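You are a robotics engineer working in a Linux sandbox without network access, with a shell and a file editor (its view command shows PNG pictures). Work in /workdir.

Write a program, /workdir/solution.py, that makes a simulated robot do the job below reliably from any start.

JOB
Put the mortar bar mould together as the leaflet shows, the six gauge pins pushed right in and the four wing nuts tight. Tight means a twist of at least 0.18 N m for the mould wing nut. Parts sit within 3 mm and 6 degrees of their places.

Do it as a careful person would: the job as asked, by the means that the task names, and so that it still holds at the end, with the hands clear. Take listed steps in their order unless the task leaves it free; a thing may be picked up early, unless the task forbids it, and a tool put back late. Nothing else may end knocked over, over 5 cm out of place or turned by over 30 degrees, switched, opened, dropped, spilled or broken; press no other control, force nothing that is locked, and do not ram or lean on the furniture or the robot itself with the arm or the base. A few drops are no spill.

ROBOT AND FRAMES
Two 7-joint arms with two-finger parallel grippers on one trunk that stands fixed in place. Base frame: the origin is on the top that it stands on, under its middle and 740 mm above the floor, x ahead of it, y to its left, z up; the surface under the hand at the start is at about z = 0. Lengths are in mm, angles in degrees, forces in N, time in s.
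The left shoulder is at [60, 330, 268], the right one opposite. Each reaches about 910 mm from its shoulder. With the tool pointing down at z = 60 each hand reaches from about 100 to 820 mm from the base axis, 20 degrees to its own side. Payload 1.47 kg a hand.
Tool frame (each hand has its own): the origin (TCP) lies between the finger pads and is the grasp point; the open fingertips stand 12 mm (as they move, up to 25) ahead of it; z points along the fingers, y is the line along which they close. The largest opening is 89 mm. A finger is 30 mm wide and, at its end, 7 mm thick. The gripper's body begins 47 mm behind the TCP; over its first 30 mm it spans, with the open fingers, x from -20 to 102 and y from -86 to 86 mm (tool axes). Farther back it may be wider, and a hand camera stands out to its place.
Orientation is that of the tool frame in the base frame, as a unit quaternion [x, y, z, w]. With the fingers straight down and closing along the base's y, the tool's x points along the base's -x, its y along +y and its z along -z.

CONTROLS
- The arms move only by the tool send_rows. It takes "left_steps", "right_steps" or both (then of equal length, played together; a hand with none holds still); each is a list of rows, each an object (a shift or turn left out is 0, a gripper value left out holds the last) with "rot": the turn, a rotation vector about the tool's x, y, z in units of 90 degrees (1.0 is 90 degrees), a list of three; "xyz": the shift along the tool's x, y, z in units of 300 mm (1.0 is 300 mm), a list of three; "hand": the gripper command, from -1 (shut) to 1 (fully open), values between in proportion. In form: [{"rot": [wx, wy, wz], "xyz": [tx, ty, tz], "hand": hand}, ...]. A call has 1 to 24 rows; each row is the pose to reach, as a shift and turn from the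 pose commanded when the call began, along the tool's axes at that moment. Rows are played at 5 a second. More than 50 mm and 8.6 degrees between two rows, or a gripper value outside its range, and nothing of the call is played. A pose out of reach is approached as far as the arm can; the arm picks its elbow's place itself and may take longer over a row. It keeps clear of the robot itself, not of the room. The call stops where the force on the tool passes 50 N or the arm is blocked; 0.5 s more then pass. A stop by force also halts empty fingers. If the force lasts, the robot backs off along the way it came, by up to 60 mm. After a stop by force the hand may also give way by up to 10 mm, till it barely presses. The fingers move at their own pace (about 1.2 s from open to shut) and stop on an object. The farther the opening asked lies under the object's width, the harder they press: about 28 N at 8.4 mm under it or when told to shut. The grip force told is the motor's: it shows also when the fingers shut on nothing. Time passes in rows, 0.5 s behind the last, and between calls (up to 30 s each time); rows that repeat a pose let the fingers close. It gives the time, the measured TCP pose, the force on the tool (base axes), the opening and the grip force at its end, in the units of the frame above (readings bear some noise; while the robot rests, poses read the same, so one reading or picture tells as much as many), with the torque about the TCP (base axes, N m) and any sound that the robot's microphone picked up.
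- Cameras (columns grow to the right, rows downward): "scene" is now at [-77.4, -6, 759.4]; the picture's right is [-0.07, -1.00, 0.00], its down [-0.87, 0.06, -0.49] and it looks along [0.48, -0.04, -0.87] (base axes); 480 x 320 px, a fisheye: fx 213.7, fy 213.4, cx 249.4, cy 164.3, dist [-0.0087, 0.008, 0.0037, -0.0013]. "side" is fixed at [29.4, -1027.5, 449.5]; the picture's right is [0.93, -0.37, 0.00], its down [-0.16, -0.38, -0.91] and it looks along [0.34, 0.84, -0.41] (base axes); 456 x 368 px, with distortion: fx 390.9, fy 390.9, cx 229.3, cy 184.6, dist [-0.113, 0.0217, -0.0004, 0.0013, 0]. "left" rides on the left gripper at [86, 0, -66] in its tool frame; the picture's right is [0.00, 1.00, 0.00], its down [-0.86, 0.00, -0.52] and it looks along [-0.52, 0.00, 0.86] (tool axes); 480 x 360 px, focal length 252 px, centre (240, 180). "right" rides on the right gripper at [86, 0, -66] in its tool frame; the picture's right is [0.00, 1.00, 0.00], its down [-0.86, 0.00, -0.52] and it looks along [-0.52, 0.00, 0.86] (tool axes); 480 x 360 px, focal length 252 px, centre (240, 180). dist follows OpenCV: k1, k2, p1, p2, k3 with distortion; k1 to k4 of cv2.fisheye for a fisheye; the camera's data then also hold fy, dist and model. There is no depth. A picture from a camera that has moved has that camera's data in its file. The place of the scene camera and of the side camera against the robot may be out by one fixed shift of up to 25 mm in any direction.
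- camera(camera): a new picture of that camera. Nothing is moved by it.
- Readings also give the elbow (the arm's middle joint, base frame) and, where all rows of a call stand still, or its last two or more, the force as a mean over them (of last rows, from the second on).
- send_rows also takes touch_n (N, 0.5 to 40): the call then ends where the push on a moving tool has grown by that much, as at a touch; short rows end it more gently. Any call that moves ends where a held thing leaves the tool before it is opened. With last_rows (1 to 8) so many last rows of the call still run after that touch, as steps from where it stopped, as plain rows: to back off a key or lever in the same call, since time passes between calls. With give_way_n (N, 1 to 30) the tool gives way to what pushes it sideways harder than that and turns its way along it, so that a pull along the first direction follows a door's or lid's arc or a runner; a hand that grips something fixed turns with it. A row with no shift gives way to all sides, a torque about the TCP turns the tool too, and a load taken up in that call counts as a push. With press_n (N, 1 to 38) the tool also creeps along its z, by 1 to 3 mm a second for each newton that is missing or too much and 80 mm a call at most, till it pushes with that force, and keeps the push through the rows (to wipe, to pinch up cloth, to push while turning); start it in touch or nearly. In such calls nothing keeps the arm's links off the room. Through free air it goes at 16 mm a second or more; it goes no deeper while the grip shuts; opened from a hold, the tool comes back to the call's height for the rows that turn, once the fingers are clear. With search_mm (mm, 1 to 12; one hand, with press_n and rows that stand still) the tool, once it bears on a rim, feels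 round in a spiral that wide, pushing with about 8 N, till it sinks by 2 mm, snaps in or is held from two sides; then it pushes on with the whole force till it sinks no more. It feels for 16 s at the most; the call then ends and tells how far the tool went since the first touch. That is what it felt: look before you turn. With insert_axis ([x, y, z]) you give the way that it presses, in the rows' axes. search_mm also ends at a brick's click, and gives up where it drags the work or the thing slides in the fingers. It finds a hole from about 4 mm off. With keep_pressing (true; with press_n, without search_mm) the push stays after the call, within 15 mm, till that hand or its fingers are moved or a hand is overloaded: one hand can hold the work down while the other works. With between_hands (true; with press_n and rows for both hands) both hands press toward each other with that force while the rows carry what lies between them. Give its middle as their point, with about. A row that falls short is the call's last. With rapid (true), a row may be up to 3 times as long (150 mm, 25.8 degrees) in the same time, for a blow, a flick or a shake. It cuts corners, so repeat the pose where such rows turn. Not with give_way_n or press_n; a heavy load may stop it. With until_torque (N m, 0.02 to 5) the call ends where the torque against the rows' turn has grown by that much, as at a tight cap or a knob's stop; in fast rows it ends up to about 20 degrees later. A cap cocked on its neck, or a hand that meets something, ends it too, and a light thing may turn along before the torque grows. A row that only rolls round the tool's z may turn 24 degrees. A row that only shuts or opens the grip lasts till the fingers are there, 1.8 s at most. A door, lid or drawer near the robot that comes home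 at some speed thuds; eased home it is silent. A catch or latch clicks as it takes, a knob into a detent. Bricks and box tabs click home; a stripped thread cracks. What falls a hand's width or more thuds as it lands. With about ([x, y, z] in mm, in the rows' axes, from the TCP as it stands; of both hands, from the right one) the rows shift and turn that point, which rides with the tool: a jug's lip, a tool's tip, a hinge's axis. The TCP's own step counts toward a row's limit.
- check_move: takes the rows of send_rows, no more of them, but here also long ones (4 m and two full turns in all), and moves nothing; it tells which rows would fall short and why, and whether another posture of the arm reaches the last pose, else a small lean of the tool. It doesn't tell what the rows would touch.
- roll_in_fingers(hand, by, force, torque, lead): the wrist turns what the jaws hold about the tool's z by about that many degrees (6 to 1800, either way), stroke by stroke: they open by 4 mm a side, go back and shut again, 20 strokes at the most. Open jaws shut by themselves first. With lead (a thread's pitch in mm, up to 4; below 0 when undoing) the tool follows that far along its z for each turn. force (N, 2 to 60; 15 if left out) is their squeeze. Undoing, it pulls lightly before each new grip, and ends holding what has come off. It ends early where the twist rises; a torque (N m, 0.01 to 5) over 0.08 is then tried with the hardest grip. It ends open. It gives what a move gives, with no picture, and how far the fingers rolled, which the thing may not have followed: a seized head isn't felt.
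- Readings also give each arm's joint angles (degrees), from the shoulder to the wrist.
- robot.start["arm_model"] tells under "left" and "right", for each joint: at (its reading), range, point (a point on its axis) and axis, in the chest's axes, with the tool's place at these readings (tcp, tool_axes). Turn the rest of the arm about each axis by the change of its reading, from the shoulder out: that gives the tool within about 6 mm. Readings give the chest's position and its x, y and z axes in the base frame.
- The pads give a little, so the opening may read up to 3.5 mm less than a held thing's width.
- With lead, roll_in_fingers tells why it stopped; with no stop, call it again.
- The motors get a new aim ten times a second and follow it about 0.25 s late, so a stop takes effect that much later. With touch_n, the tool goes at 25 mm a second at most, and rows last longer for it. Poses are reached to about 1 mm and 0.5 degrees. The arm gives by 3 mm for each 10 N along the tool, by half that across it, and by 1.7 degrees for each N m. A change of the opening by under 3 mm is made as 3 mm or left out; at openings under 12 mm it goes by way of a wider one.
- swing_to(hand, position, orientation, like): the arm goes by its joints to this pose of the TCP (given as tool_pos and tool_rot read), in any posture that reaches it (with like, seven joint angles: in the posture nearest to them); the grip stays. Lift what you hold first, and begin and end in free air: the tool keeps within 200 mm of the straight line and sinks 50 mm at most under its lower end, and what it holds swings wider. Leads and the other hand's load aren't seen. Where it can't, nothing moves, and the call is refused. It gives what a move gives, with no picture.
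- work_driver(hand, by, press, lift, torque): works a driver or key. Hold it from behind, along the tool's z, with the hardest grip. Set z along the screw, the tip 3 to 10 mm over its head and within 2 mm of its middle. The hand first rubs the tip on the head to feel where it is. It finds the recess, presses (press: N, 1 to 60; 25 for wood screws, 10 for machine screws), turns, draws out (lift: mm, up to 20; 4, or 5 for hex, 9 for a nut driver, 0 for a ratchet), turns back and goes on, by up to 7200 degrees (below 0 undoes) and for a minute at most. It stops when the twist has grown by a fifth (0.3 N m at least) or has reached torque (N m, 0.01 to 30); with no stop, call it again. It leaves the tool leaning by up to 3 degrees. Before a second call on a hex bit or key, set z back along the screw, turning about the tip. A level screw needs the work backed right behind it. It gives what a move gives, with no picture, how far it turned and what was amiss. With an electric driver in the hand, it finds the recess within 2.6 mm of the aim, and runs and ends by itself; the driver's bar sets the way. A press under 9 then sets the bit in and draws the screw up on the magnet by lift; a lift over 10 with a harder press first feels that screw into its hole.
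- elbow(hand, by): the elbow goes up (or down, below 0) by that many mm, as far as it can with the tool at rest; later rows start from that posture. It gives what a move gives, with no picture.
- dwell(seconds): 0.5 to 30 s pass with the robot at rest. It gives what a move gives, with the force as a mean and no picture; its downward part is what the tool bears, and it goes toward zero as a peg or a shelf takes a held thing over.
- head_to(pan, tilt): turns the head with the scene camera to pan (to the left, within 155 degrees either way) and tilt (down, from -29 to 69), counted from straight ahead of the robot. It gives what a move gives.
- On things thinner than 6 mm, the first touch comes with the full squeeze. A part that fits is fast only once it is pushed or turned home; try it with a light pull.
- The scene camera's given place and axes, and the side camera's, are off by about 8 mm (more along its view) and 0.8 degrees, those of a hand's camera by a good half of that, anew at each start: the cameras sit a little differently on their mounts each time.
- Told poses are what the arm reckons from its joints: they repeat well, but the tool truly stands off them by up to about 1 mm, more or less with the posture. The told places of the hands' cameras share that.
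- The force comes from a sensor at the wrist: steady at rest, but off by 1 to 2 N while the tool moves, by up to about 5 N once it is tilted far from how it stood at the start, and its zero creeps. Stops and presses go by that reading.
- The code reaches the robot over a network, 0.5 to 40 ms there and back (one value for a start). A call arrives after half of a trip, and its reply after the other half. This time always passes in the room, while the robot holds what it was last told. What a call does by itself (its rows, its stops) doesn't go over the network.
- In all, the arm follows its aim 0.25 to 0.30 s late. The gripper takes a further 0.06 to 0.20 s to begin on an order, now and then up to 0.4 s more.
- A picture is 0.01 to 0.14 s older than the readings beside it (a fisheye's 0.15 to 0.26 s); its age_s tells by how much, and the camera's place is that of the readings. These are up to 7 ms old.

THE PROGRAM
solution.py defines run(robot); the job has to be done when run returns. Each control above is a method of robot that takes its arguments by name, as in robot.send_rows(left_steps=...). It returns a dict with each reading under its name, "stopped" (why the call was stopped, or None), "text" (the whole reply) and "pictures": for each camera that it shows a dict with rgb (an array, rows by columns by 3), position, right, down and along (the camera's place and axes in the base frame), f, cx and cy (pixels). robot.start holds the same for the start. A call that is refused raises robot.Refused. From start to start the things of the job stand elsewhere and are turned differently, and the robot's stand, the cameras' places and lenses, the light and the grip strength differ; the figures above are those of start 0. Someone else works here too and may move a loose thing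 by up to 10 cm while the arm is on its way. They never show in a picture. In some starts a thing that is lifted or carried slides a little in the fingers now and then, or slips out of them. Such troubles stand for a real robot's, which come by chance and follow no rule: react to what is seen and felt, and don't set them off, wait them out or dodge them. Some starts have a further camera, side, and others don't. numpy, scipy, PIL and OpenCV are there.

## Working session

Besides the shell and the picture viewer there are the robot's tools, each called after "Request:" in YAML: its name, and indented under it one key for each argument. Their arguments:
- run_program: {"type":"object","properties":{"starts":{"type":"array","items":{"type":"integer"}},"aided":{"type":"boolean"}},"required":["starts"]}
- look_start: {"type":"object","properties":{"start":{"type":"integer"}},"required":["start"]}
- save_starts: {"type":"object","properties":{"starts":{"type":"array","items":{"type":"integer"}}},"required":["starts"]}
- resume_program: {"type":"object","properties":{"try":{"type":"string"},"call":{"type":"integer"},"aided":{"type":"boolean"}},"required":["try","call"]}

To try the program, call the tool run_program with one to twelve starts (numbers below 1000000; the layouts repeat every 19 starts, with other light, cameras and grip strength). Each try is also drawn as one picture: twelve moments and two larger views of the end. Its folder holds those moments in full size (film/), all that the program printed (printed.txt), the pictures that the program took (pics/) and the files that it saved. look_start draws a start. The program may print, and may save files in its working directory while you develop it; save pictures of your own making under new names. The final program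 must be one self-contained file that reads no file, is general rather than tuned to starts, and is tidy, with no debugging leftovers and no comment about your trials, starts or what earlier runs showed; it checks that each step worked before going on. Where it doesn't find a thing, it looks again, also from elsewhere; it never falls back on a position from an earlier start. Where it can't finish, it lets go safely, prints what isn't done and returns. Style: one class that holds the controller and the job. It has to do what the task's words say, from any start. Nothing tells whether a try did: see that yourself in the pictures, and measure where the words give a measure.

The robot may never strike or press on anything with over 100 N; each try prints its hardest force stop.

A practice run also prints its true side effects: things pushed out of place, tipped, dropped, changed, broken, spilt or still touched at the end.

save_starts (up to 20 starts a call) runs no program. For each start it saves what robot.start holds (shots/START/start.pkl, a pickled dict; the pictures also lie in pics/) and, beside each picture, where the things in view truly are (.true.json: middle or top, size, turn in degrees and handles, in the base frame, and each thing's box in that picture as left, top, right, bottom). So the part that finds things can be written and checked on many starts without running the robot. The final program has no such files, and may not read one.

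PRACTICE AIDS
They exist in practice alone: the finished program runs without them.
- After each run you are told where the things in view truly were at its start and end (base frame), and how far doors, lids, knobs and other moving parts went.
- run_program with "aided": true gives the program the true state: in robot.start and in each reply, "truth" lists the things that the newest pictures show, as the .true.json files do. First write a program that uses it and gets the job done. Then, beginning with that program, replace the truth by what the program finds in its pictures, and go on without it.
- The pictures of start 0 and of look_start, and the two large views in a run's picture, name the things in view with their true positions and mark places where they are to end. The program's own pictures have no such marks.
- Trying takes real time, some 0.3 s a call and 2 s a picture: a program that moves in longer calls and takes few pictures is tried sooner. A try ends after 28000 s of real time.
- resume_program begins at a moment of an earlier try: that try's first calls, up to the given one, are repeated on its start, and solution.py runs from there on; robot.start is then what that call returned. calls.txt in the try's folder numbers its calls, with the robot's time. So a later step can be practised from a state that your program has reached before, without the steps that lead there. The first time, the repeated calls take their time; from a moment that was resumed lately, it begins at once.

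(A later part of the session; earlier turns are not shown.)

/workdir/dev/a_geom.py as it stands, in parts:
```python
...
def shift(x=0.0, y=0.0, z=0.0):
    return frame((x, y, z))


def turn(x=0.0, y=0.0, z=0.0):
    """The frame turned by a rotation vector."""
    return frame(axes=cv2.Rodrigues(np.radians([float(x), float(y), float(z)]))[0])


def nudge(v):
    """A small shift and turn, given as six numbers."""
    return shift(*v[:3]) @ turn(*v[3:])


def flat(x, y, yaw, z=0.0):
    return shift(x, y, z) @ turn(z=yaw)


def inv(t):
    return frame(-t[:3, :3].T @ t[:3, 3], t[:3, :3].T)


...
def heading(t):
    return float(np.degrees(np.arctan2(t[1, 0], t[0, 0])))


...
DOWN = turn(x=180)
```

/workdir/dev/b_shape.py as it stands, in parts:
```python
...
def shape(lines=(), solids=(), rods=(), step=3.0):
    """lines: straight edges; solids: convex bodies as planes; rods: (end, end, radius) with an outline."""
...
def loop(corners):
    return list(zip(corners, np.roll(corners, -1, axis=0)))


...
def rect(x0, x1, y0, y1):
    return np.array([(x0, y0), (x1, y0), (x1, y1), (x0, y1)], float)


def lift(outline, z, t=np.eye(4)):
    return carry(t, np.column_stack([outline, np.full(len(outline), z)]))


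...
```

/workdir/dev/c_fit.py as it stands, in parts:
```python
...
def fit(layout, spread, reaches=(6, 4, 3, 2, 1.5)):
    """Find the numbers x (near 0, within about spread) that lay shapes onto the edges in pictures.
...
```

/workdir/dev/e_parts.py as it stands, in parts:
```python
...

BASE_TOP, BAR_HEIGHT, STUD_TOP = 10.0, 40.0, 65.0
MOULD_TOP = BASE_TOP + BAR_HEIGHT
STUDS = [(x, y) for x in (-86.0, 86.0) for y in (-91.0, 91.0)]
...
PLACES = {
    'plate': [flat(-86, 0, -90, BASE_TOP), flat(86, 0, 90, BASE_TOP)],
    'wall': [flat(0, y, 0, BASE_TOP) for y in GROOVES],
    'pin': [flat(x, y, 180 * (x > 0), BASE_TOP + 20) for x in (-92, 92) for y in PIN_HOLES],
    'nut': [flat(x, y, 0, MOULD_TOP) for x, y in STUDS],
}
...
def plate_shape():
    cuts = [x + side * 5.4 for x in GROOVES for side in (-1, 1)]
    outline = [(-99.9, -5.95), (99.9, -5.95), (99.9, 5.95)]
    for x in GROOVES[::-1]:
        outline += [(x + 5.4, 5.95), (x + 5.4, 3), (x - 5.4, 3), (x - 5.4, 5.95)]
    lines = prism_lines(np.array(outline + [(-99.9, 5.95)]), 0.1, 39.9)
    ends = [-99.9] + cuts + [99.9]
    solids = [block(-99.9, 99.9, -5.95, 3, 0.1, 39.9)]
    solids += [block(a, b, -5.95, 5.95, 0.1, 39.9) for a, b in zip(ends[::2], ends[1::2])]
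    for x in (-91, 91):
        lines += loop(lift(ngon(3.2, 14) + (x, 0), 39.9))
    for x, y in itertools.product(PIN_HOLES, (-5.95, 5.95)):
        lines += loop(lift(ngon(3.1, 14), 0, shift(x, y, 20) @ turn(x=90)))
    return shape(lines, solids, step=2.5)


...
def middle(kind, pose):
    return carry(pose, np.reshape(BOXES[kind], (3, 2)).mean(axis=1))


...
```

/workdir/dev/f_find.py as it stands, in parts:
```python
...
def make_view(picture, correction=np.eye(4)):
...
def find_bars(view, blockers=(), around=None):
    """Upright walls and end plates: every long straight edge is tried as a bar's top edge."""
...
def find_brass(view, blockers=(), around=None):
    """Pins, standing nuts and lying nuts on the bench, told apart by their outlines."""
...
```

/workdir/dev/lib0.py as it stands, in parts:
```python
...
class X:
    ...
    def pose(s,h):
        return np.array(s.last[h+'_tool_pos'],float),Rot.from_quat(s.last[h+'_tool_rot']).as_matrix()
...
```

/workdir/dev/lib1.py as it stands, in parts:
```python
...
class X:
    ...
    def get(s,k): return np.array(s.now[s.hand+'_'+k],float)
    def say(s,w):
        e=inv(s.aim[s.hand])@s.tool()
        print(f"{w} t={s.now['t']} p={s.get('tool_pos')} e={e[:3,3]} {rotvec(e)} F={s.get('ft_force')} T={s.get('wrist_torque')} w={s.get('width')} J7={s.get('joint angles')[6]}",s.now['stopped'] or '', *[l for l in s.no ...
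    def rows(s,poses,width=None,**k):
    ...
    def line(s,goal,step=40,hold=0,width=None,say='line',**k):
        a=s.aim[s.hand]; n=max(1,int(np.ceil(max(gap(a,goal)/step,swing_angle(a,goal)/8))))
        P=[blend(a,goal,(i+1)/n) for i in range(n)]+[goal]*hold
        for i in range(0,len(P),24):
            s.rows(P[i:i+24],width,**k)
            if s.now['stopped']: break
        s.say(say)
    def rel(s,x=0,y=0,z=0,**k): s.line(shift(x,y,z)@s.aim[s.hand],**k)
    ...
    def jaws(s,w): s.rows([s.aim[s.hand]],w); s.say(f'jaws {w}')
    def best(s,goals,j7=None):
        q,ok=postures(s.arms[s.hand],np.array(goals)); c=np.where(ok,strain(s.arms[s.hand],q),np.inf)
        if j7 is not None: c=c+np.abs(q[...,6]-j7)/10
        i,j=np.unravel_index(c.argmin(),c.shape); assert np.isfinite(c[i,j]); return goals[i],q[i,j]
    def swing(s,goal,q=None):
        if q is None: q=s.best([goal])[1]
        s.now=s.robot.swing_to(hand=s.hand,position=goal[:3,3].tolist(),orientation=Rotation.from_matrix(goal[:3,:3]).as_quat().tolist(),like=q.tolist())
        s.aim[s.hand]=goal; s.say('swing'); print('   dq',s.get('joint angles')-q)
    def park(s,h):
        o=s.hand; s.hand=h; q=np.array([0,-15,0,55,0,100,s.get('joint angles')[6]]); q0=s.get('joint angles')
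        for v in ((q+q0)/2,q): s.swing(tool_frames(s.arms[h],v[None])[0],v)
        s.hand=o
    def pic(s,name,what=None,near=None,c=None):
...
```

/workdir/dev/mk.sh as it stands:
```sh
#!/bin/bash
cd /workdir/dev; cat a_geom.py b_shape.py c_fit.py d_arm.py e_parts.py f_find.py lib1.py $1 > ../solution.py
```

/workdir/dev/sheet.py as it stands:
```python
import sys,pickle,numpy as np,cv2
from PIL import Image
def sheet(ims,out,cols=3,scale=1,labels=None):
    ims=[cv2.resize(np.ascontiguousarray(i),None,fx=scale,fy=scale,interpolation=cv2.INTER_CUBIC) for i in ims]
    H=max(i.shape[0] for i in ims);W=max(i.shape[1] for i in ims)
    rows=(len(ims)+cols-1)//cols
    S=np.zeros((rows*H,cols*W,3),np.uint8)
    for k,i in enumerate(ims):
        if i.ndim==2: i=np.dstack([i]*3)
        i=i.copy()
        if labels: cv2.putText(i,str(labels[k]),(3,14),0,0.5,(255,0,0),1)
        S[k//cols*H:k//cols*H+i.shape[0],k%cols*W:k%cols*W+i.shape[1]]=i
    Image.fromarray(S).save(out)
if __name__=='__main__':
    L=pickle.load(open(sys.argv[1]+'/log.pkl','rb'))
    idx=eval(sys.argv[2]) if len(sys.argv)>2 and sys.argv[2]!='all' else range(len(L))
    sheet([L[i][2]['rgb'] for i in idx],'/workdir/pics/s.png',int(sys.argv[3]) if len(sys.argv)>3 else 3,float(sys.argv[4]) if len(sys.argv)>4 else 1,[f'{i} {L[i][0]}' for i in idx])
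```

```bash
cd /workdir; sed -i "s/if ':' not in l\[:26\] or l.startswith(('sound','heard'))/if (':' not in l[:26] or l.startswith(('sound','heard'))) and 'joints allow' not in l and not l.startswith('stopped')/" dev/lib1.py; sed 's/ *\(left\|right\) joints allow[^]]*]//g' runs/006_start0/printed.txt | cut -c1-200 | head -50; python3 dev/sheet.py runs/006_start0 "[0,1,2,3,4,10]" 3 1
```

```text
swing t=1.5 p=[ 407.9 -328.5  578.4] e=[-0.12  0.38  0.06] [ 0.03  0.08 -0.19] F=[-0.1  0.   0. ] T=[ 0.   -0.01  0.  ] w=88.8 J7=-139.6 
   dq [-0.65  0.1   0.3  -0.05  0.4  -0.05 -0.5 ]
swing t=3.0 p=[ 412.2 -329.6  736.4] e=[0.49 0.38 0.12] [ 0.14 -0.12  0.01] F=[-0.3 -0.4 -0.2] T=[ 0.04 -0.05  0.04] w=88.8 J7=-138.8 
   dq [ 0.8 -0.2 -0.2  0.3 -0.7 -0.1  0.3]
swing t=5.2 p=[421.2 162.6  99.8] e=[-0.61 -0.17  0.2 ] [ 0.16 -0.   -0.25] F=[0.  0.3 0.2] T=[-0.04 -0.01  0.  ] w=88.8 J7=-67.8 
   dq [ 3.17  0.   -3.2   0.1  -0.1  -0.09  0.26]
jaws 40 t=6.7 p=[420.7 162.1  99.8] e=[-0.08  0.3   0.2 ] [ 0.    0.   -0.25] F=[ 0.  -0.1  0.2] T=[0.02 0.   0.  ] w=40.5 J7=-67.7
line t=7.5 p=[421.5 161.4  60. ] e=[ 0.57 -0.53  0.  ] [ 0.    0.   -0.25] F=[ 0.  -0.1  0.4] T=[ 0.   -0.02 -0.01] w=40.5 J7=-68.1
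TRUTH pre {'centre': [421.0, 162.0, 11.0], 'yaw': -93.0, 'tilt': 0, 'foot_top_z': [0.0, 21.0]}
line t=8.8 p=[420.7 161.7  28. ] e=[0.32 0.28 0.  ] [ 0.    0.   -0.25] F=[-0.1 -0.3  0.5] T=[ 0.05 -0.02  0.  ] w=40.5 J7=-68.5
jaws 0 t=10.4 p=[420.7 161.7  28. ] e=[0.32 0.28 0.  ] [ 0.    0.   -0.25] F=[-0.2 -0.4  0.4] T=[ 0.05 -0.03  0.  ] w=12.5 J7=-68.5
line t=11.5 p=[420.2 162.1 128.4] e=[-0.06  0.8  -0.4 ] [ 0.    0.   -0.25] F=[0.3 0.3 0. ] T=[-0.03  0.02  0.  ] w=12.5 J7=-67.6
TRUTH held {'centre': [420.0, 163.0, 111.0], 'yaw': -93.0, 'tilt': 0, 'foot_top_z': [100.0, 121.0]}
swing t=16.0 p=[415.  -8. 130.] e=[ 0.48 -0.19  0.  ] [-0.03 -0.32  0.23] F=[0.  0.  0.1] T=[ 0.   -0.02  0.  ] w=12.5 J7=119.6 
   dq [-2.91 -0.37  3.    0.27 -0.59 -0.26  0.19]
line t=16.8 p=[414.6  -8.3  99.9] e=[ 0.11 -0.53  0.1 ] [ 0.01  0.16 -0.18] F=[-0.2 -0.4 -0.3] T=[ 0.07 -0.03  0.  ] w=12.5 J7=119.3
TRUTH over {'centre': [415.0, -9.0, 82.0], 'yaw': 80.0, 'tilt': 0, 'foot_top_z': [72.0, 93.0]}
line t=19.1 p=[415.5  -8.5  86.2] e=[-0.06  0.02 -0.18] [0. 0. 0.] F=[ 0.1 -0.4  0.6] T=[0.05 0.   0.  ] w=12.5 J7=118.7 stopped in row 8 (left hand): the force on the tool changed by as much as was a
TRUTH on {'centre': [415.0, -9.0, 69.0], 'yaw': 80.0, 'tilt': 0, 'foot_top_z': [58.0, 79.0]}
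roll 180 t=21.5 p=[415.1  -9.3  85.7] e=[ 0.01  0.12 -1.14] [0. 0. 0.] F=[-0.8  0.1  3.8] T=[-0.01  0.    0.03] w=12.5 J7=-54.1
TRUTH turned {'centre': [415.0, -9.0, 68.0], 'yaw': -100.0, 'tilt': 0, 'foot_top_z': [57.0, 79.0]}
jaws 46 t=22.9 p=[414.9  -8.6  83.4] e=[-0.65  0.45  1.16] [-0.07  0.09 -0.57] F=[-0.1 -0.2  0.1] T=[ 0.03 -0.03  0.  ] w=46.3 J7=-53.6
roll -180 t=25.1 p=[414.7  -9.1  83.4] e=[ 0.12 -0.56  1.16] [ 0.15 -0.18 -0.41] F=[-0.2  0.   0. ] T=[ 0.   -0.03 -0.01] w=46.3 J7=119.7
jaws 0 t=26.6 p=[415.2  -8.9  83.4] e=[ 0.41 -0.1   1.16] [ 0.16 -0.01 -0.41] F=[ 0.8 -0.5  0.4] T=[ 0.02 -0.01  0.  ] w=12.5 J7=119.8
roll 180 t=29.1 p=[415.   -9.4  83.1] e=[ 0.09  0.12 -1.14] [0. 0. 0.] F=[-0.9 -0.4  3.8] T=[0.   0.   0.03] w=12.5 J7=-52.5
TRUTH turned {'centre': [415.0, -9.0, 68.0], 'yaw': 80.0, 'tilt': 0, 'foot_top_z': [57.0, 78.0]}
jaws 46 t=30.5 p=[415.4  -8.7  80.8] e=[-0.68 -0.14  1.16] [-0.18 -0.15 -0.32] F=[ 0.2 -0.1  0. ] T=[0.02 0.02 0.  ] w=46.3 J7=-52.3
roll -180 t=32.6 p=[415.   -8.3  81.1] e=[ 1.   -0.32  0.86] [-0.    0.   -0.65] F=[ 0.1 -0.1  0.5] T=[ 0.01  0.   -0.01] w=46.3 J7=121.0
jaws 0 t=34.2 p=[415.2  -8.3  81.1] e=[ 1.04 -0.12  0.86] [-0.    0.   -0.48] F=[ 0.7 -0.2  0.4] T=[-0.02 -0.06 -0.01] w=12.5 J7=121.0
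roll 180 t=36.6 p=[415.   -9.8  80.9] e=[ 0.07  0.23 -1.2 ] [0. 0. 0.] F=[-1.6 -0.2  4. ] T=[-0.04 -0.01  0.02] w=12.5 J7=-50.9
TRUTH turned {'centre': [415.0, -9.0, 67.0], 'yaw': -100.0, 'tilt': 0, 'foot_top_z': [56.0, 78.0]}
jaws 46 t=38.4 p=[415.   -9.8  80.9] e=[ 0.07  0.23 -1.2 ] [ 0.16 -0.01  0.16] F=[ 0.   0.1 -0.1] T=[-0.01 -0.01  0.  ] w=46.3 J7=-51.1
roll -180 t=40.5 p=[415.2  -8.6  78.7] e=[ 1.14 -0.25  1.  ] [ 0.23 -0.1  -0.73] F=[ 0.1 -0.3  0.3] T=[0.05 0.   0.  ] w=46.3 J7=121.7
jaws 0 t=42.1 p=[415.5  -8.4  78. ] e=[1.39 0.   1.7 ] [ 0.23 -0.1  -0.57] F=[ 0.8 -0.3  0.2] T=[ 0.   -0.04  0.02] w=12.5 J7=121.5
roll 180 t=44.5 p=[415.   -9.6  77.2] e=[ 0.05  0.11 -1.08] [0. 0. 0.] F=[-0.8 -0.2  3.6] T=[-0.02 -0.06  0.03] w=12.5 J7=-50.0
TRUTH turned {'centre': [415.0, -9.0, 67.0], 'yaw': 80.0, 'tilt': 0, 'foot_top_z': [56.0, 77.0]}
jaws 46 t=45.9 p=[415.3  -8.5  75. ] e=[-1.09  0.02  1.12] [-0.09 -0.07 -0.16] F=[-0.4  0.   0.2] T=[ 0.01 -0.07  0.  ] w=46.1 J7=-49.8
roll -180 t=48.0 p=[415.8  -8.8  75.7] e=[0.88 0.53 0.42] [-0.02 -0.16 -0.65] F=[ 0.1 -0.1  0.2] T=[0.   0.01 0.  ] w=46.1 J7=122.1
jaws 0 t=49.6 p=[415.3  -8.6  75.3] e=[0.99 0.   0.82] [-0.01 -0.16 -0.48] F=[ 1.4 -0.6  0.1] T=[ 0.03 -0.05  0.  ] w=12.5 J7=122.1
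roll 180 t=52.0 p=[415.2  -9.7  74.8] e=[ 0.08  0.11 -1.38] [0. 0. 0.] F=[-0.8 -0.4  4.6] T=[ 0.01 -0.03  0.03] w=12.5 J7=-49.1
TRUTH turned {'centre': [415.0, -9.0, 66.0], 'yaw': -100.0, 'tilt': 0, 'foot_top_z': [55.0, 77.0]}
jaws 46 t=53.8 p=[415.2  -9.7  74.7] e=[ 0.08  0.11 -1.28] [-0.    0.    0.16] F=[-0.2  0.   0.1] T=[-0.01 -0.04  0.  ] w=46.1 J7=-49.2
roll -180 t=55.9 p=[415.1  -8.8  72.1] e=[ 0.8  -0.37  1.32] [-0.07  0.09 -0.41] F=[ 0.2 -0.1  0.2] T=[ 0.02  0.02 -0.01] w=46.1 J7=122.6
jaws 0 t=57.5 p=[415.4  -8.8  72. ] e=[ 0.85 -0.07  1.42] [ 0.01  0.16 -0.25] F=[-0.1  0.   0.2] T=[0.01 0.04 0.  ] w=12.0 J7=122.5
roll 180 t=59.9 p=[415.4  -9.5  71.6] e=[ 0.16  0.2  -1.17] [0. 0. 0.] F=[-1.5 -0.8  3.9] T=[ 0.06 -0.03  0.02] w=12.0 J7=-48.4
TRUTH turned {'centre': [415.0, -9.0, 66.0], 'yaw': 80.0, 'tilt': 0, 'foot_top_z': [55.0, 76.0]}
jaws 46 t=61.2 p=[415.4  -8.4  69.6] e=[-0.93  0.4   0.83] [ 0.   -0.   -0.48] F=[-0.2 -0.1  0.2] T=[ 0.01 -0.03 -0.01] w=46.1 J7=-48.0
roll -180 t=63.5 p=[415.4  -8.1  69.3] e=[ 1.22 -0.45  1.13] [-0.07  0.09 -0.32] F=[-0.3  0.1 -0.1] T=[-0.01 -0.05  0.  ] w=46.1 J7=122.6
jaws 0 t=65.1 p=[415.4  -8.3  69.3] e=[ 1.03 -0.41  1.13] [-0.07  0.09 -0.32] F=[ 0.7 -0.1  0.3] T=[-0.02 -0.05  0.  ] w=12.0 J7=122.6
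jaws 46 t=66.7 p=[415.5  -8.3  69.3] e=[ 1.05 -0.32  1.13] [-0.07  0.09 -0.32] F=[-0.3  0.1  0.3] T=[-0.01 -0.05 -0.01] w=46.1 J7=122.6
```

View /workdir/pics/s.png

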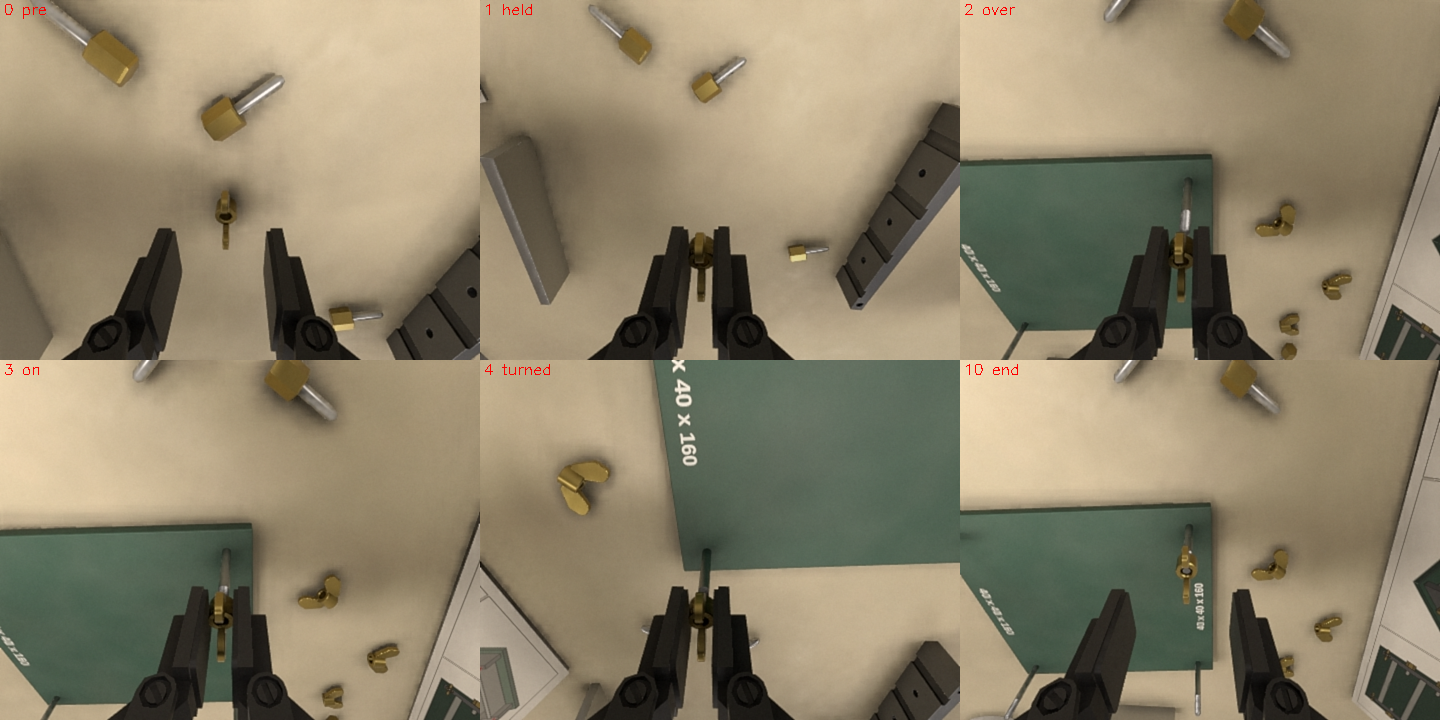

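```bash
cd /workdir/dev; cat > e5.py <<'E'
B=flat(313,-81,82)
def barpick(x,P,name,kind):
    opts=[P@flat(0,0,a)@shift(10,0,39)@DOWN for a in (0,180)]
    G,q=x.best([shift(z=100)@o for o in opts]); x.swing(G,q); x.jaws(40); x.pic('pre',name,P[:2,3])
    x.rel(z=-100); x.jaws(0); g=inv(x.aim[x.hand])@P; x.rel(z=100); x.pic('held',name,P[:2,3]); return g
def run(robot):
    x=X(robot); x.park('right')
    g=barpick(x,flat(260,227,78+180),'plate','plate')
    D=B@PLACES['plate'][1]
    G,q=x.best([shift(z=100)@D@inv(g)]); x.swing(G,q); x.rel(z=-40); x.pic('over','plate',D[:2,3])
    x.rel(z=-65,step=4,touch_n=5); x.pic('on','plate',D[:2,3])
    x.rows([x.aim['left']]*5,press_n=10); x.say('press'); x.pic('on','plate',D[:2,3])
    x.jaws(40); x.rel(z=100); x.pic('off','plate',D[:2,3])
    # lying nut: its up direction
    t=[t for t in robot.start['truth'] if 'nut' in t['name']]; print(t)
    G,q=x.best([flat(478,-64,a,110)@DOWN for a in (150,180,210)]); x.swing(G,q); x.pic('nut','nut',(478,-64))
E
./mk.sh e5.py; ls ../runs/006_start0/pics | head -5; python3 - <<'E'
from dbg import *
L=pickle.load(open('/workdir/runs/006_start0/log.pkl','rb'))
v=make_view(L[4][2],nudge([8.5,-5.8,1.86,-0.16,0,-0.02])); v.rgb=L[4][2]['rgb']
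v.open=v.free.copy(); v.bench_warm=np.median(v.warm[:,:150])
import time;t=time.time()
for th in find_brass(v): print(th.kind,middle(th.kind,th.pose),heading(th.pose),th.pose[:3,2],th.merit,th.score)
print(time.time()-t)
v=make_view(L[1][2],nudge([8.5,-5.8,1.86,-0.16,0,-0.02]));v.open=v.free.copy(); v.bench_warm=np.median(v.warm)
for th in find_brass(v)+find_bars(v): print(th.kind,middle(th.kind,th.pose),heading(th.pose),th.pose[:3,2],th.merit,th.score)
print(time.time()-t)
E
```

```text
000_left.json
000_left.png
000_right.json
000_right.png
000_scene.json
nut [477.4  -63.16   5.99] -139.5256504915897 [-0.65  0.76  0.  ] 0.9005614763713699 0.607748351619734
pin [425.72  65.77   7.  ] 132.64312268542045 [0. 0. 1.] 0.4496910657603166 0.31665203081407
0.1220250129699707
pin [469.62  72.42   6.98] -46.353897699159425 [0. 0. 1.] 0.9360479688931649 0.6337002261840947
pin [407.63 102.05   6.98] -147.62321552375843 [0. 0. 1.] 1.0218637803615775 0.8778599369846986
pin [325.25 271.11   7.01] -177.07904462991232 [0. 0. 1.] 0.5863701608280844 0.4035958282411723
wall [264.4  242.15  20.06] 77.77263538043098 [0. 0. 1.] 0.4788480353901698 0.5669902586494346
0.6925785541534424
```

Request:
run_program:
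  starts: [0]
  aided: true

```text
start 0: the program ran to its end; ended at 27 s after 21 calls; force stops 0; side effects: none; picture: runs/007_start0/film.png
truly, at the start (base frame, mm): mould base middle [313.0, -81.0, 33.0], turned 82.0 degrees; end plate middle [260.0, 227.0, 20.0], turned -12.0 degrees; gauge pin middle [326.0, 273.0, 7.0], turned -171.0 degrees; gauge pin middle [471.0, 72.0, 7.0], turned -44.0 degrees; gauge pin middle [408.0, 101.0, 7.0], turned -147.0 degrees; mould wall middle [123.0, 64.0, 20.0], turned 114.0 degrees; mould wall middle [579.0, 220.0, 20.0], turned 80.0 degrees; end plate middle [135.0, -508.0, 20.0], turned 166.0 degrees; gauge pin middle [295.0, -392.0, 7.0], turned 110.0 degrees; gauge pin middle [484.0, -285.0, 7.0], turned -114.0 degrees; gauge pin middle [476.0, -349.0, 7.0], turned 177.0 degrees; mould wall middle [325.0, -512.0, 20.0], turned 71.0 degrees; mould wall middle [258.0, -277.0, 20.0], turned -16.0 degrees; mould wing nut middle [478.0, -64.0, 6.0], turned -139.0 degrees; mould wing nut middle [421.0, 162.0, 11.0], turned -93.0 degrees; mould wing nut middle [489.0, -218.0, 6.0], turned 91.0 degrees
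truly, at the end (base frame, mm): mould base middle [313.0, -81.0, 33.0], turned 82.0 degrees; end plate middle [325.0, 4.0, 32.0], turned -98.0 degrees; gauge pin middle [326.0, 273.0, 7.0], turned -171.0 degrees; gauge pin middle [471.0, 72.0, 7.0], turned -44.0 degrees; gauge pin middle [408.0, 101.0, 7.0], turned -147.0 degrees; mould wall middle [123.0, 64.0, 20.0], turned 114.0 degrees; mould wall middle [579.0, 220.0, 20.0], turned 80.0 degrees; end plate middle [135.0, -508.0, 20.0], turned 166.0 degrees; gauge pin middle [295.0, -392.0, 7.0], turned 110.0 degrees; gauge pin middle [484.0, -285.0, 7.0], turned -114.0 degrees; gauge pin middle [476.0, -349.0, 7.0], turned 177.0 degrees; mould wall middle [325.0, -512.0, 20.0], turned 71.0 degrees; mould wall middle [258.0, -277.0, 20.0], turned -16.0 degrees; mould wing nut middle [478.0, -64.0, 6.0], turned -139.0 degrees; mould wing nut middle [489.0, -218.0, 6.0], turned 91.0 degrees; mould wing nut middle [532.0, -156.0, 6.0], turned 75.0 degrees
9] F=[-0.3 -0.1 -0.1] T=[ 0.02 -0.04  0.  ] w=40.5 J7=-72.3 
jaws 0 t=9.5 p=[257.7 217.5  39.1] e=[-0.23  0.27 -0.1 ] [0.02 0.16 0.18] F=[ 0.1  0.3 -0.2] T=[ 0.    0.   -0.07] w=12.0 J7=-72.4 
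line t=11.4 p=[258.5 217.  140.1] e=[ 0.09 -0.61 -1.1 ] [0.02 0.16 0.09] F=[-0.1 -0.1 -6.6] T=[-0.05 -0.02  0.  ] w=12.0 J7=-72.2 
TRUTH held {'centre': [260.0, 226.0, 121.0], 'yaw': -12.0, 'tilt': 0, 'foot_top_z': [101.0, 141.0]}
swing t=14.2 p=[314.4   5.8 149.6] e=[ 0.69  0.15 -0.6 ] [ 0.01  0.11 -0.2 ] F=[ 0.  -0.2 -6.6] T=[0.03 0.05 0.  ] w=12.0 J7=-136.3 
   dq [-1.9  -0.03  1.9  -0.1   0.4   0.23 -0.12]
line t=15.0 p=[315.7   5.5 109.5] e=[-0.64  0.03 -0.5 ] [ 0.12  0.11 -0.2 ] F=[ 0.2 -0.5 -6.3] T=[ 0.08  0.06 -0.01] w=12.0 J7=-136.2 
TRUTH over {'centre': [325.0, 4.0, 90.0], 'yaw': -98.0, 'tilt': 0, 'foot_top_z': [70.0, 111.0]}
line t=19.0 p=[315.3   5.8  51.2] e=[-0.07 -0.23  1.8 ] [0. 0. 0.] F=[ 0.2 -1.6 -6. ] T=[ 0.03 -0.04 -0.15] w=12.0 J7=-135.9 stopped in row 17 (left hand): the force on the tool changed by as much as was asked; the commanded pose now lies on the row's line, as far along as the tool got
TRUTH on {'centre': [325.0, 4.0, 32.0], 'yaw': -98.0, 'tilt': 0, 'foot_top_z': [12.0, 52.0]}
press t=20.6 p=[315.6   5.3  51.2] e=[-0.   -0.11 -0.9 ] [0. 0. 0.] F=[-0.1 -0.7  3. ] T=[0.11 0.09 0.  ] w=12.0 J7=-135.6 
TRUTH on {'centre': [325.0, 4.0, 32.0], 'yaw': -98.0, 'tilt': 0, 'foot_top_z': [12.0, 52.0]}
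jaws 40 t=22.9 p=[315.    5.8  51.1] e=[ 0.66  0.31 -0.8 ] [-0.11  0.12  0.23] F=[ 0.  -0.3  0.3] T=[0.05 0.   0.  ] w=40.0 J7=-135.7 
line t=24.8 p=[314.8   4.5 146.1] e=[ 0.69 -1.    4.2 ] [-0.11  0.12  0.23] F=[-0.4 -0.2 -0.1] T=[ 0.04 -0.08  0.  ] w=40.0 J7=-136.4 
TRUTH off {'centre': [325.0, 4.0, 32.0], 'yaw': -98.0, 'tilt': 0, 'foot_top_z': [12.0, 52.0]}
[{'name': 'mould wing nut', 'centre': [478.0, -64.0, 6.0], 'size': [36.0, 12.0, 21.0], 'yaw': -139.0, 'tilt': 90, 'foot_top_z': [0.0, 12.0]}, {'name': 'mould wing nut', 'centre': [421.0, 162.0, 11.0], 'size': [36.0, 12.0, 21.0], 'yaw': -93.0, 'tilt': 0, 'foot_top_z': [0.0, 21.0]}, {'name': 'mould wing nut', 'centre': [489.0, -218.0, 6.0], 'size': [36.0, 12.0, 21.0], 'yaw': 91.0, 'tilt': 90, 'foot_top_z': [0.0, 12.0]}]
swing t=27.1 p=[477.8 -63.7 111. ] e=[ 0.2  0.3 -1. ] [ 0.11 -0.    0.11] F=[-0.1  0.1  0.2] T=[-0.01 -0.03 -0.01] w=40.0 J7=-136.4 
   dq [-1.08 -0.13  1.2   0.1  -0.6  -0.06  0.3 ]
TRUTH nut {'centre': [478.0, -64.0, 6.0], 'yaw': -139.0, 'tilt': 90, 'foot_top_z': [0.0, 12.0]}
```

```bash
cd /workdir; python3 dev/sheet.py runs/007_start0 "[0,1,2,3,5,6]" 3 1; python3 - <<'E'
import sys; sys.path.insert(0,'/workdir/dev')
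from dbg import *
L=pickle.load(open('/workdir/runs/007_start0/log.pkl','rb'))
im=L[6][2]['rgb']; im5=L[5][2]['rgb']
sheet([im[:180,:240],im5[:180,120:360]],'/workdir/pics/s2.png',2,3)
E
```

```text
(no output)
```

View /workdir/pics/s.png

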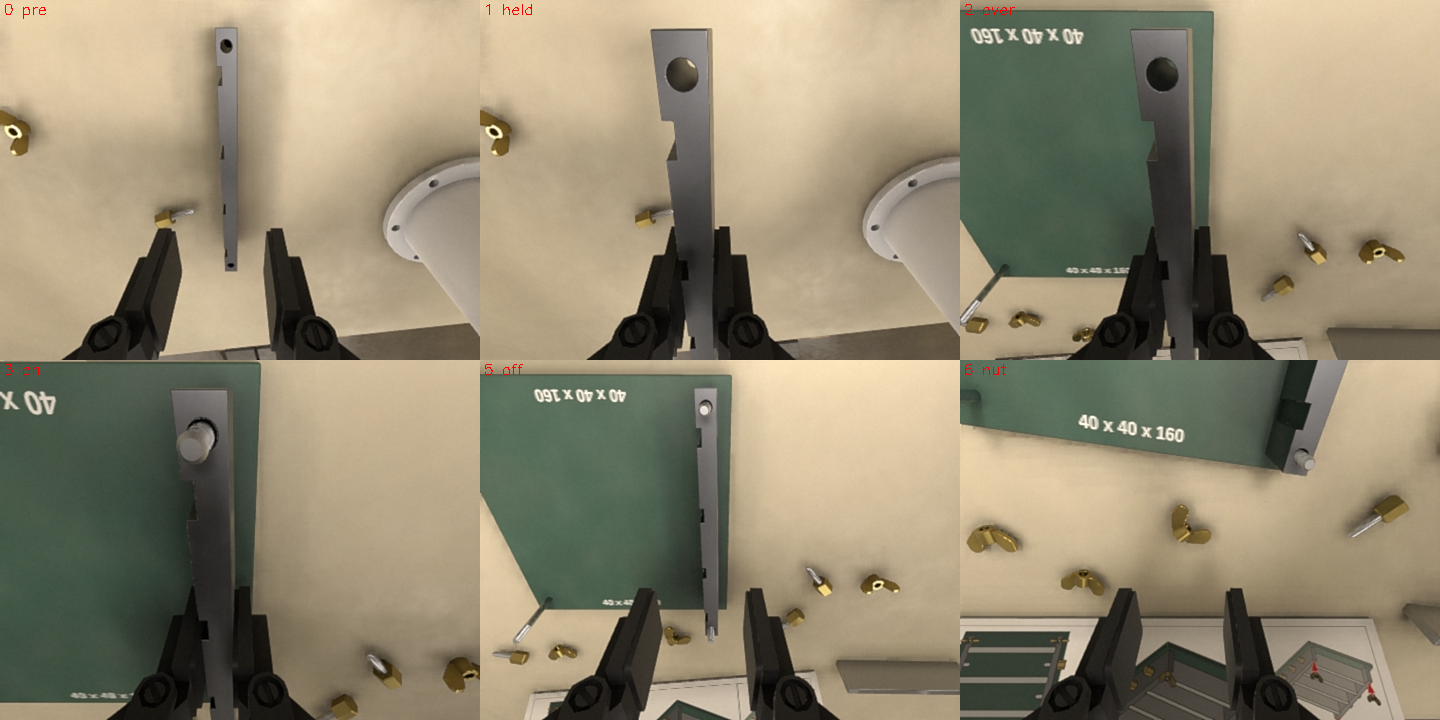

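```bash
cd /workdir/dev; cat m10.py | head -40; python3 - <<'E'
from dbg import *
L=pickle.load(open('/workdir/runs/003_start0/log.pkl','rb'))
C=nudge([8.5,-5.8,1.86,-0.16,0,-0.02])
V=[make_view(l[2],C) for l in L if l[0]=='cal']
top=shape(loop(lift(rect(-101.7,101.7,-107.7,107.7),0)),[],step=3)
studs=shape([],[],[((x, y, BASE_TOP + 5), (x, y, STUD_TOP - 2), 2.9) for x, y in STUDS])
B=flat(313,-81,82)
for z0 in (10,12):
  def lay(x):
    it=[]
    for v in V:
        c=inv(v.camera@nudge(x[6:12])); b=B@flat(*x[:3])
        it+=[(v,top,c@b@shift(z=z0+x[3])@np.diag([1+x[4]/101.7,1+x[5]/107.7,1,1]),[],False),(v,studs,c@b,[],False)]
    return it
  r=fit(lay,[2,2,1,3,2,2]+[1,1,1,.2,.2,.2],(2,1.5,1.5)); print(z0,r)
L=pickle.load(open('/workdir/runs/007_start0/log.pkl','rb'))
im=L[6][2]['rgb']; 
L2=pickle.load(open('/workdir/runs/006_start0/log.pkl','rb'))
sheet([L[3][2]['rgb'][10:130,150:310],L[1][2]['rgb'][10:130,130:290],im[20:140,240:400],L2[1][2]['rgb'][120:240,320:480]],'/workdir/pics/s.png',2,4)
E
```

```text
from dbg import *
# space carving: a voxel of a link is kept where it looks white in (nearly) all pictures
data=[]
for s in range(19):
    st=S(s)
    for c in('scene','side'):
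        p=st['pictures'][c]; im=p['rgb'].astype(np.float32); 
        v=mkview(st['pictures']['scene'])
        data.append((st,c,p,im,v))
out=[]
for h in('left','right'):
  rows=[]
  for link,(z0,z1) in ((0,(130,340)),(1,(200,500)),(2,(420,640)),(3,(490,790)),(4,(700,960))):
    g=np.stack(np.meshgrid(np.arange(-60,240,10.),np.arange(-150,150,10.),np.arange(z0,z1,10.),indexing='ij'),-1); g[...,1]+=330 if h=='left' else -330
    n=np.zeros(g.shape[:3]);k=n.copy()
    for st,c,p,im,v in data:
        arm=arm_from(st['arm_model'][h],frame(st['chest position'],np.array(st['chest axes']).T))
        T=inv(link_frames(arm,np.zeros((1,7)))[0][link]); P=carry(T,g)
        px=sideproj(p,P) if c=='side' else project(v,P)
        ok=np.all((px>0)&(px<np.array(im.shape[1::-1])-1),-1)&((P-p['position'])@p['along']>100)
        if c=='side': ok&=((P-p['position'])@p['along'])/np.linalg.norm(P-p['position'],axis=-1)>.75
        col=sample(im,px); ref=np.percentile(im.reshape(-1,3),96,axis=0)
        rel=col/ref; ok&=col.max(-1)>12
        white=(rel.min(-1)>.55)&(np.abs(np.log((rel[...,0]+.01)/(rel[...,2]+.01)))<.17)
        n+=ok;k+=ok&white
    f=k/np.maximum(n,5)
    a=np.hstack([f.max(1).T[::-1],f.max(0).T[::-1]]); a=(np.clip((a-.75)*4,0,1)*255).astype(np.uint8)
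    a=cv2.cvtColor(cv2.resize(a,None,fx=10,fy=10,interpolation=0),cv2.COLOR_GRAY2RGB)
    a[:,125]=a[:,455]=(255,0,0)
    for z in range(150,1000,50):
        if z0<z<z1: a[z1-z-5,::4]=(0,255,0); cv2.putText(a,str(z),(250,z1-z-5),0,.4,(0,255,255))
    a[::4,5::50]=(0,255,0)
    rows.append(a)
  out.append(np.vstack(rows[::-1]))
sheet(out,'/workdir/pics/s.png',2,.85)
10 namespace(x=array([ 0.35,  0.6 ,  0.27,  0.86, -0.05,  0.07, -0.62, -0.42, -0.25, -0.04,  0.13, -0.14]), count=3599, score=0.9251840058653784, doubt=array([0.03, 0.03, 0.09, 0.19, 0.06, 0.07, 0.21, 0.19, 0.2 , 0.03, 0.04, 0.09]))
12 namespace(x=array([ 0.35,  0.6 ,  0.27, -1.11, -0.05,  0.06, -0.62, -0.41, -0.27, -0.04,  0.13, -0.14]), count=3599, score=0.9252863740739131, doubt=array([0.03, 0.03, 0.09, 0.19, 0.06, 0.07, 0.21, 0.19, 0.2 , 0.03, 0.04, 0.09]))
```

View /workdir/pics/s.png

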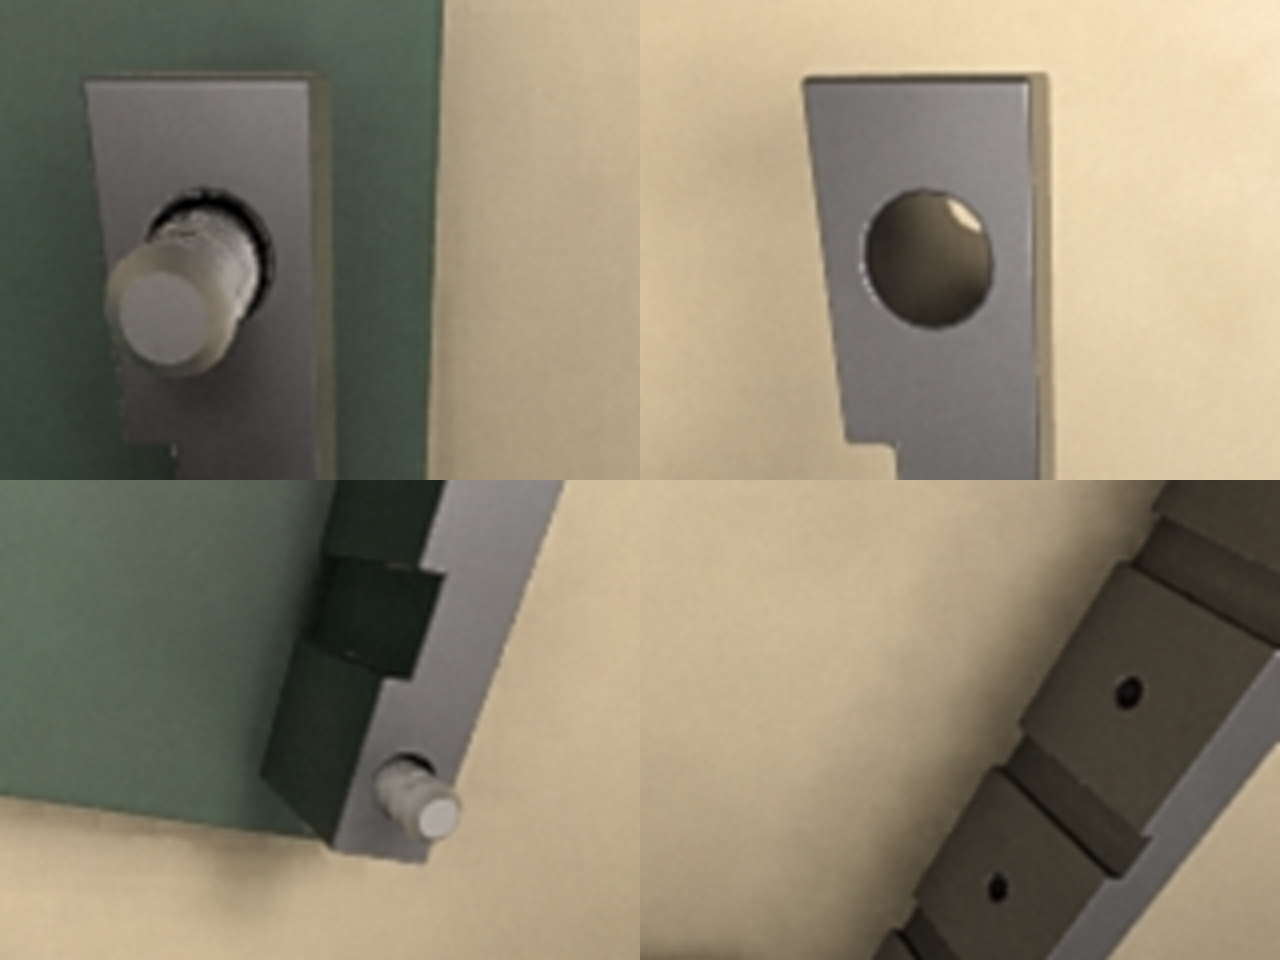

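```bash
cd /workdir/dev; sed -i 's/BASE_TOP, BAR_HEIGHT, STUD_TOP = 10.0/BASE_TOP, BAR_HEIGHT, STUD_TOP = 12.0/; s/ngon(3.2, 14) + (x, 0)/ngon(3.5, 14) + (x, 0)/' e_parts.py
cat > e6.py <<'E'
B=flat(313.3,-80.6,82.2)
def barpick(x,P,name):
    opts=[P@flat(0,0,a)@shift(10,0,39)@DOWN for a in (0,180)]
    G,q=x.best([shift(z=100)@o for o in opts]); x.swing(G,q); x.jaws(30); x.pic('pre',name,P[:2,3])
    x.rel(z=-100); x.jaws(0); g=inv(x.aim[x.hand])@P; x.rel(z=100); x.pic('held',name,P[:2,3]); return g
def barput(x,g,Ds,name):
    G,q=x.best([shift(z=100)@D@inv(g) for D in Ds]); D=Ds[0]; x.swing(G,q); x.rel(z=-42); x.pic('over',name,D[:2,3])
    x.rel(z=-61,step=4,touch_n=8); x.pic('on',name,D[:2,3])
    if x.get('tool_pos')[2]>60:
        x.rows([x.aim[x.hand]]*5,press_n=10,search_mm=3); x.say('search'); print(x.now['text'][-300:]); x.pic('on',name,D[:2,3])
    x.jaws(30); x.rel(z=100); x.pic('off',name,D[:2,3])
def run(robot):
    import os; print(os.getcwd(),os.path.exists('/workdir/shots/0/start.pkl'))
    x=X(robot); x.park('right')
    barput(x,barpick(x,flat(260,227,78+180),'plate'),[B@PLACES['plate'][1]],'plate')
    x.park('left'); x.hand='right'
    barput(x,barpick(x,flat(135,-508,166+90),'plate'),[B@PLACES['plate'][0]],'plate')
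    barput(x,barpick(x,flat(258,-277,-16),'wall'),[B@PLACES['wall'][1]@turn(z=a) for a in(0,180)],'wall')
    x.park('right'); x.hand='left'
    barput(x,barpick(x,flat(123,64,114),'wall'),[B@PLACES['wall'][2]@turn(z=a) for a in(0,180)],'wall')
    P=flat(408,101.5,-147.3)@shift(-4,0,7)
    G,q=x.best([shift(z=100)@P@shift(-16.6,0,19.8)@turn(z=a)@DOWN for a in(180,)]); x.swing(G,q); x.jaws(34); x.rel(z=-100); x.jaws(0); g=inv(x.aim['left'])@P
    x.rel(z=100); x.pic('pin','pin',P[:2,3])
    D=B@PLACES['pin'][4]; G,q=x.best([shift(z=80)@D@shift(-30)@inv(g)]); x.swing(G,q); x.rel(z=-80); x.pic('pin','pin',D[:2,3])
    x.line(D@shift(2)@inv(g),step=3,touch_n=6); x.pic('pin','pin',D[:2,3])
    for f in (10,20):
        x.rows([x.aim['left']]*10,press_n=f,insert_axis=[-1,0,0],search_mm=3); x.say('search'); print(x.now['text'][-300:]); x.pic('pin','pin',D[:2,3])
E
./mk.sh e6.py
```

```text
(no output)
```

Request:
run_program:
  starts: [0]
  aided: true

```text
start 0: the program ran to its end; ended at 143 s after 89 calls; force stops 0; side effects: bar end0 is still touched; bar pin2 is still touched; picture: runs/008_start0/film.png
truly, at the start (base frame, mm): mould base middle [313.0, -81.0, 33.0], turned 82.0 degrees; end plate middle [260.0, 227.0, 20.0], turned -12.0 degrees; gauge pin middle [326.0, 273.0, 7.0], turned -171.0 degrees; gauge pin middle [471.0, 72.0, 7.0], turned -44.0 degrees; gauge pin middle [408.0, 101.0, 7.0], turned -147.0 degrees; mould wall middle [123.0, 64.0, 20.0], turned 114.0 degrees; mould wall middle [579.0, 220.0, 20.0], turned 80.0 degrees; end plate middle [135.0, -508.0, 20.0], turned 166.0 degrees; gauge pin middle [295.0, -392.0, 7.0], turned 110.0 degrees; gauge pin middle [484.0, -285.0, 7.0], turned -114.0 degrees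; gauge pin middle [476.0, -349.0, 7.0], turned 177.0 degrees; mould wall middle [325.0, -512.0, 20.0], turned 71.0 degrees; mould wall middle [258.0, -277.0, 20.0], turned -16.0 degrees; mould wing nut middle [478.0, -64.0, 6.0], turned -139.0 degrees; mould wing nut middle [421.0, 162.0, 11.0], turned -93.0 degrees; mould wing nut middle [489.0, -218.0, 6.0], turned 91.0 degrees
truly, at the end (base frame, mm): mould base middle [313.0, -81.0, 33.0], turned 82.0 degrees; end plate middle [326.0, 4.0, 32.0], turned -98.0 degrees; gauge pin middle [326.0, 273.0, 7.0], turned -171.0 degrees; gauge pin middle [471.0, 72.0, 7.0], turned -44.0 degrees; gauge pin middle [326.0, 6.0, 32.0], turned -98.0 degrees; mould wall middle [289.0, -80.0, 52.0], turned 82.0 degrees; mould wall middle [579.0, 220.0, 20.0], turned 80.0 degrees; end plate middle [302.0, -167.0, 32.0], turned -98.0 degrees; gauge pin middle [295.0, -392.0, 7.0], turned 110.0 degrees; gauge pin middle [484.0, -285.0, 7.0], turned -114.0 degrees; gauge pin middle [476.0, -349.0, 7.0], turned 177.0 degrees; mould wall middle [325.0, -512.0, 20.0], turned 71.0 degrees; mould wall middle [339.0, -81.0, 52.0], turned 82.0 degrees; mould wing nut middle [478.0, -64.0, 6.0], turned -139.0 degrees; mould wing nut middle [489.0, -218.0, 6.0], turned 91.0 degrees; mould wing nut middle [532.0, -156.0, 6.0], turned 75.0 degrees
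3 ] [-0.08 -0.14  0.07] F=[0.1 0.4 0.2] T=[-0.06  0.01  0.  ] w=33.6 J7=58.4 
jaws 0 t=115.6 p=[425.  112.5  26.5] e=[-0.35 -0.07  0.3 ] [-0.08 -0.14  0.07] F=[-0.2 -0.2  0.1] T=[ 0.04 -0.03  0.  ] w=16.0 J7=58.5 
line t=116.8 p=[425.1 112.9 127.4] e=[-0.05 -0.36 -0.6 ] [ 0.03 -0.11 -0.04] F=[-0.5  0.2 -0.5] T=[-0.03 -0.08  0.  ] w=16.0 J7=63.3 
TRUTH pin {'centre': [408.0, 102.0, 108.0], 'yaw': -147.0, 'tilt': 0, 'foot_top_z': [101.0, 115.0]}
swing t=118.8 p=[332.4  56.8 132. ] e=[ 0.12  0.28 -0.2 ] [ 0.   -0.    0.07] F=[-0.3  0.1  0. ] T=[-0.02 -0.05  0.  ] w=16.0 J7=127.7 
   dq [ 2.91  0.01 -2.9  -0.1  -0.6   0.1   0.39]
line t=119.8 p=[332.   56.7  52.2] e=[-0.03 -0.11 -0.4 ] [0.01 0.16 0.07] F=[-0.7  0.  -0.5] T=[ 0.01 -0.11  0.  ] w=16.0 J7=127.1 
TRUTH pin {'centre': [329.0, 37.0, 32.0], 'yaw': -98.0, 'tilt': 0, 'foot_top_z': [25.0, 40.0]}
line t=122.5 p=[328.1  26.2  51.3] e=[1.22 0.17 0.5 ] [0.01 0.16 0.07] F=[ 0.4  2.  -0.8] T=[ 0.05 -0.05  0.  ] w=16.0 J7=130.8 
TRUTH pin {'centre': [325.0, 6.0, 32.0], 'yaw': -98.0, 'tilt': 0, 'foot_top_z': [25.0, 39.0]}
search t=134.6 p=[327.4  24.2  50. ] e=[ 0.22 -0.08  0.06] [0. 0. 0.] F=[-0.3  1.5 -0.2] T=[ 0.   -0.03  0.  ] w=16.0 J7=132.8 stopped in row 10 (left hand): it sank and bears again, or is held from two sides; the commanded pose is now the measured one the left tool went since the first touch: [-0.6, -2.1, -1.3]
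ent since the first touch: [-0.6, -2.1, -1.3]
chest position: [-0.1, -0.1, 268.0]
chest axes: [[1.0, 0.0, 0.0], [0.0, 1.0, 0.0], [0.0, 0.0, 1.0]]
head pan, tilt: [-4.2, 61.0]
stopped in row 10 (left hand): it sank and bears again, or is held from two sides; the commanded pose is now the measured one
TRUTH pin {'centre': [325.0, 5.0, 32.0], 'yaw': -98.0, 'tilt': 1, 'foot_top_z': [25.0, 39.0]}
search t=142.8 p=[327.6  23.9  52. ] e=[ 0.17 -0.13 -0.11] [0. 0. 0.] F=[-0.7  1.2  0.4] T=[ 0.04 -0.08 -0.01] w=16.0 J7=136.2 stopped in row 10 (left hand): it sank and bears again, or is held from two sides; the commanded pose is now the measured one the left tool went since the first touch: [0.3, -0.1, 1.8]
ince the first touch: [0.3, -0.1, 1.8]
chest position: [-0.1, -0.2, 268.0]
chest axes: [[1.0, -0.0001, 0.0], [0.0001, 1.0, 0.0], [0.0, 0.0, 1.0]]
head pan, tilt: [-4.2, 61.0]
stopped in row 10 (left hand): it sank and bears again, or is held from two sides; the commanded pose is now the measured one
TRUTH pin {'centre': [326.0, 6.0, 32.0], 'yaw': -98.0, 'tilt': 3, 'foot_top_z': [24.0, 40.0]}
```

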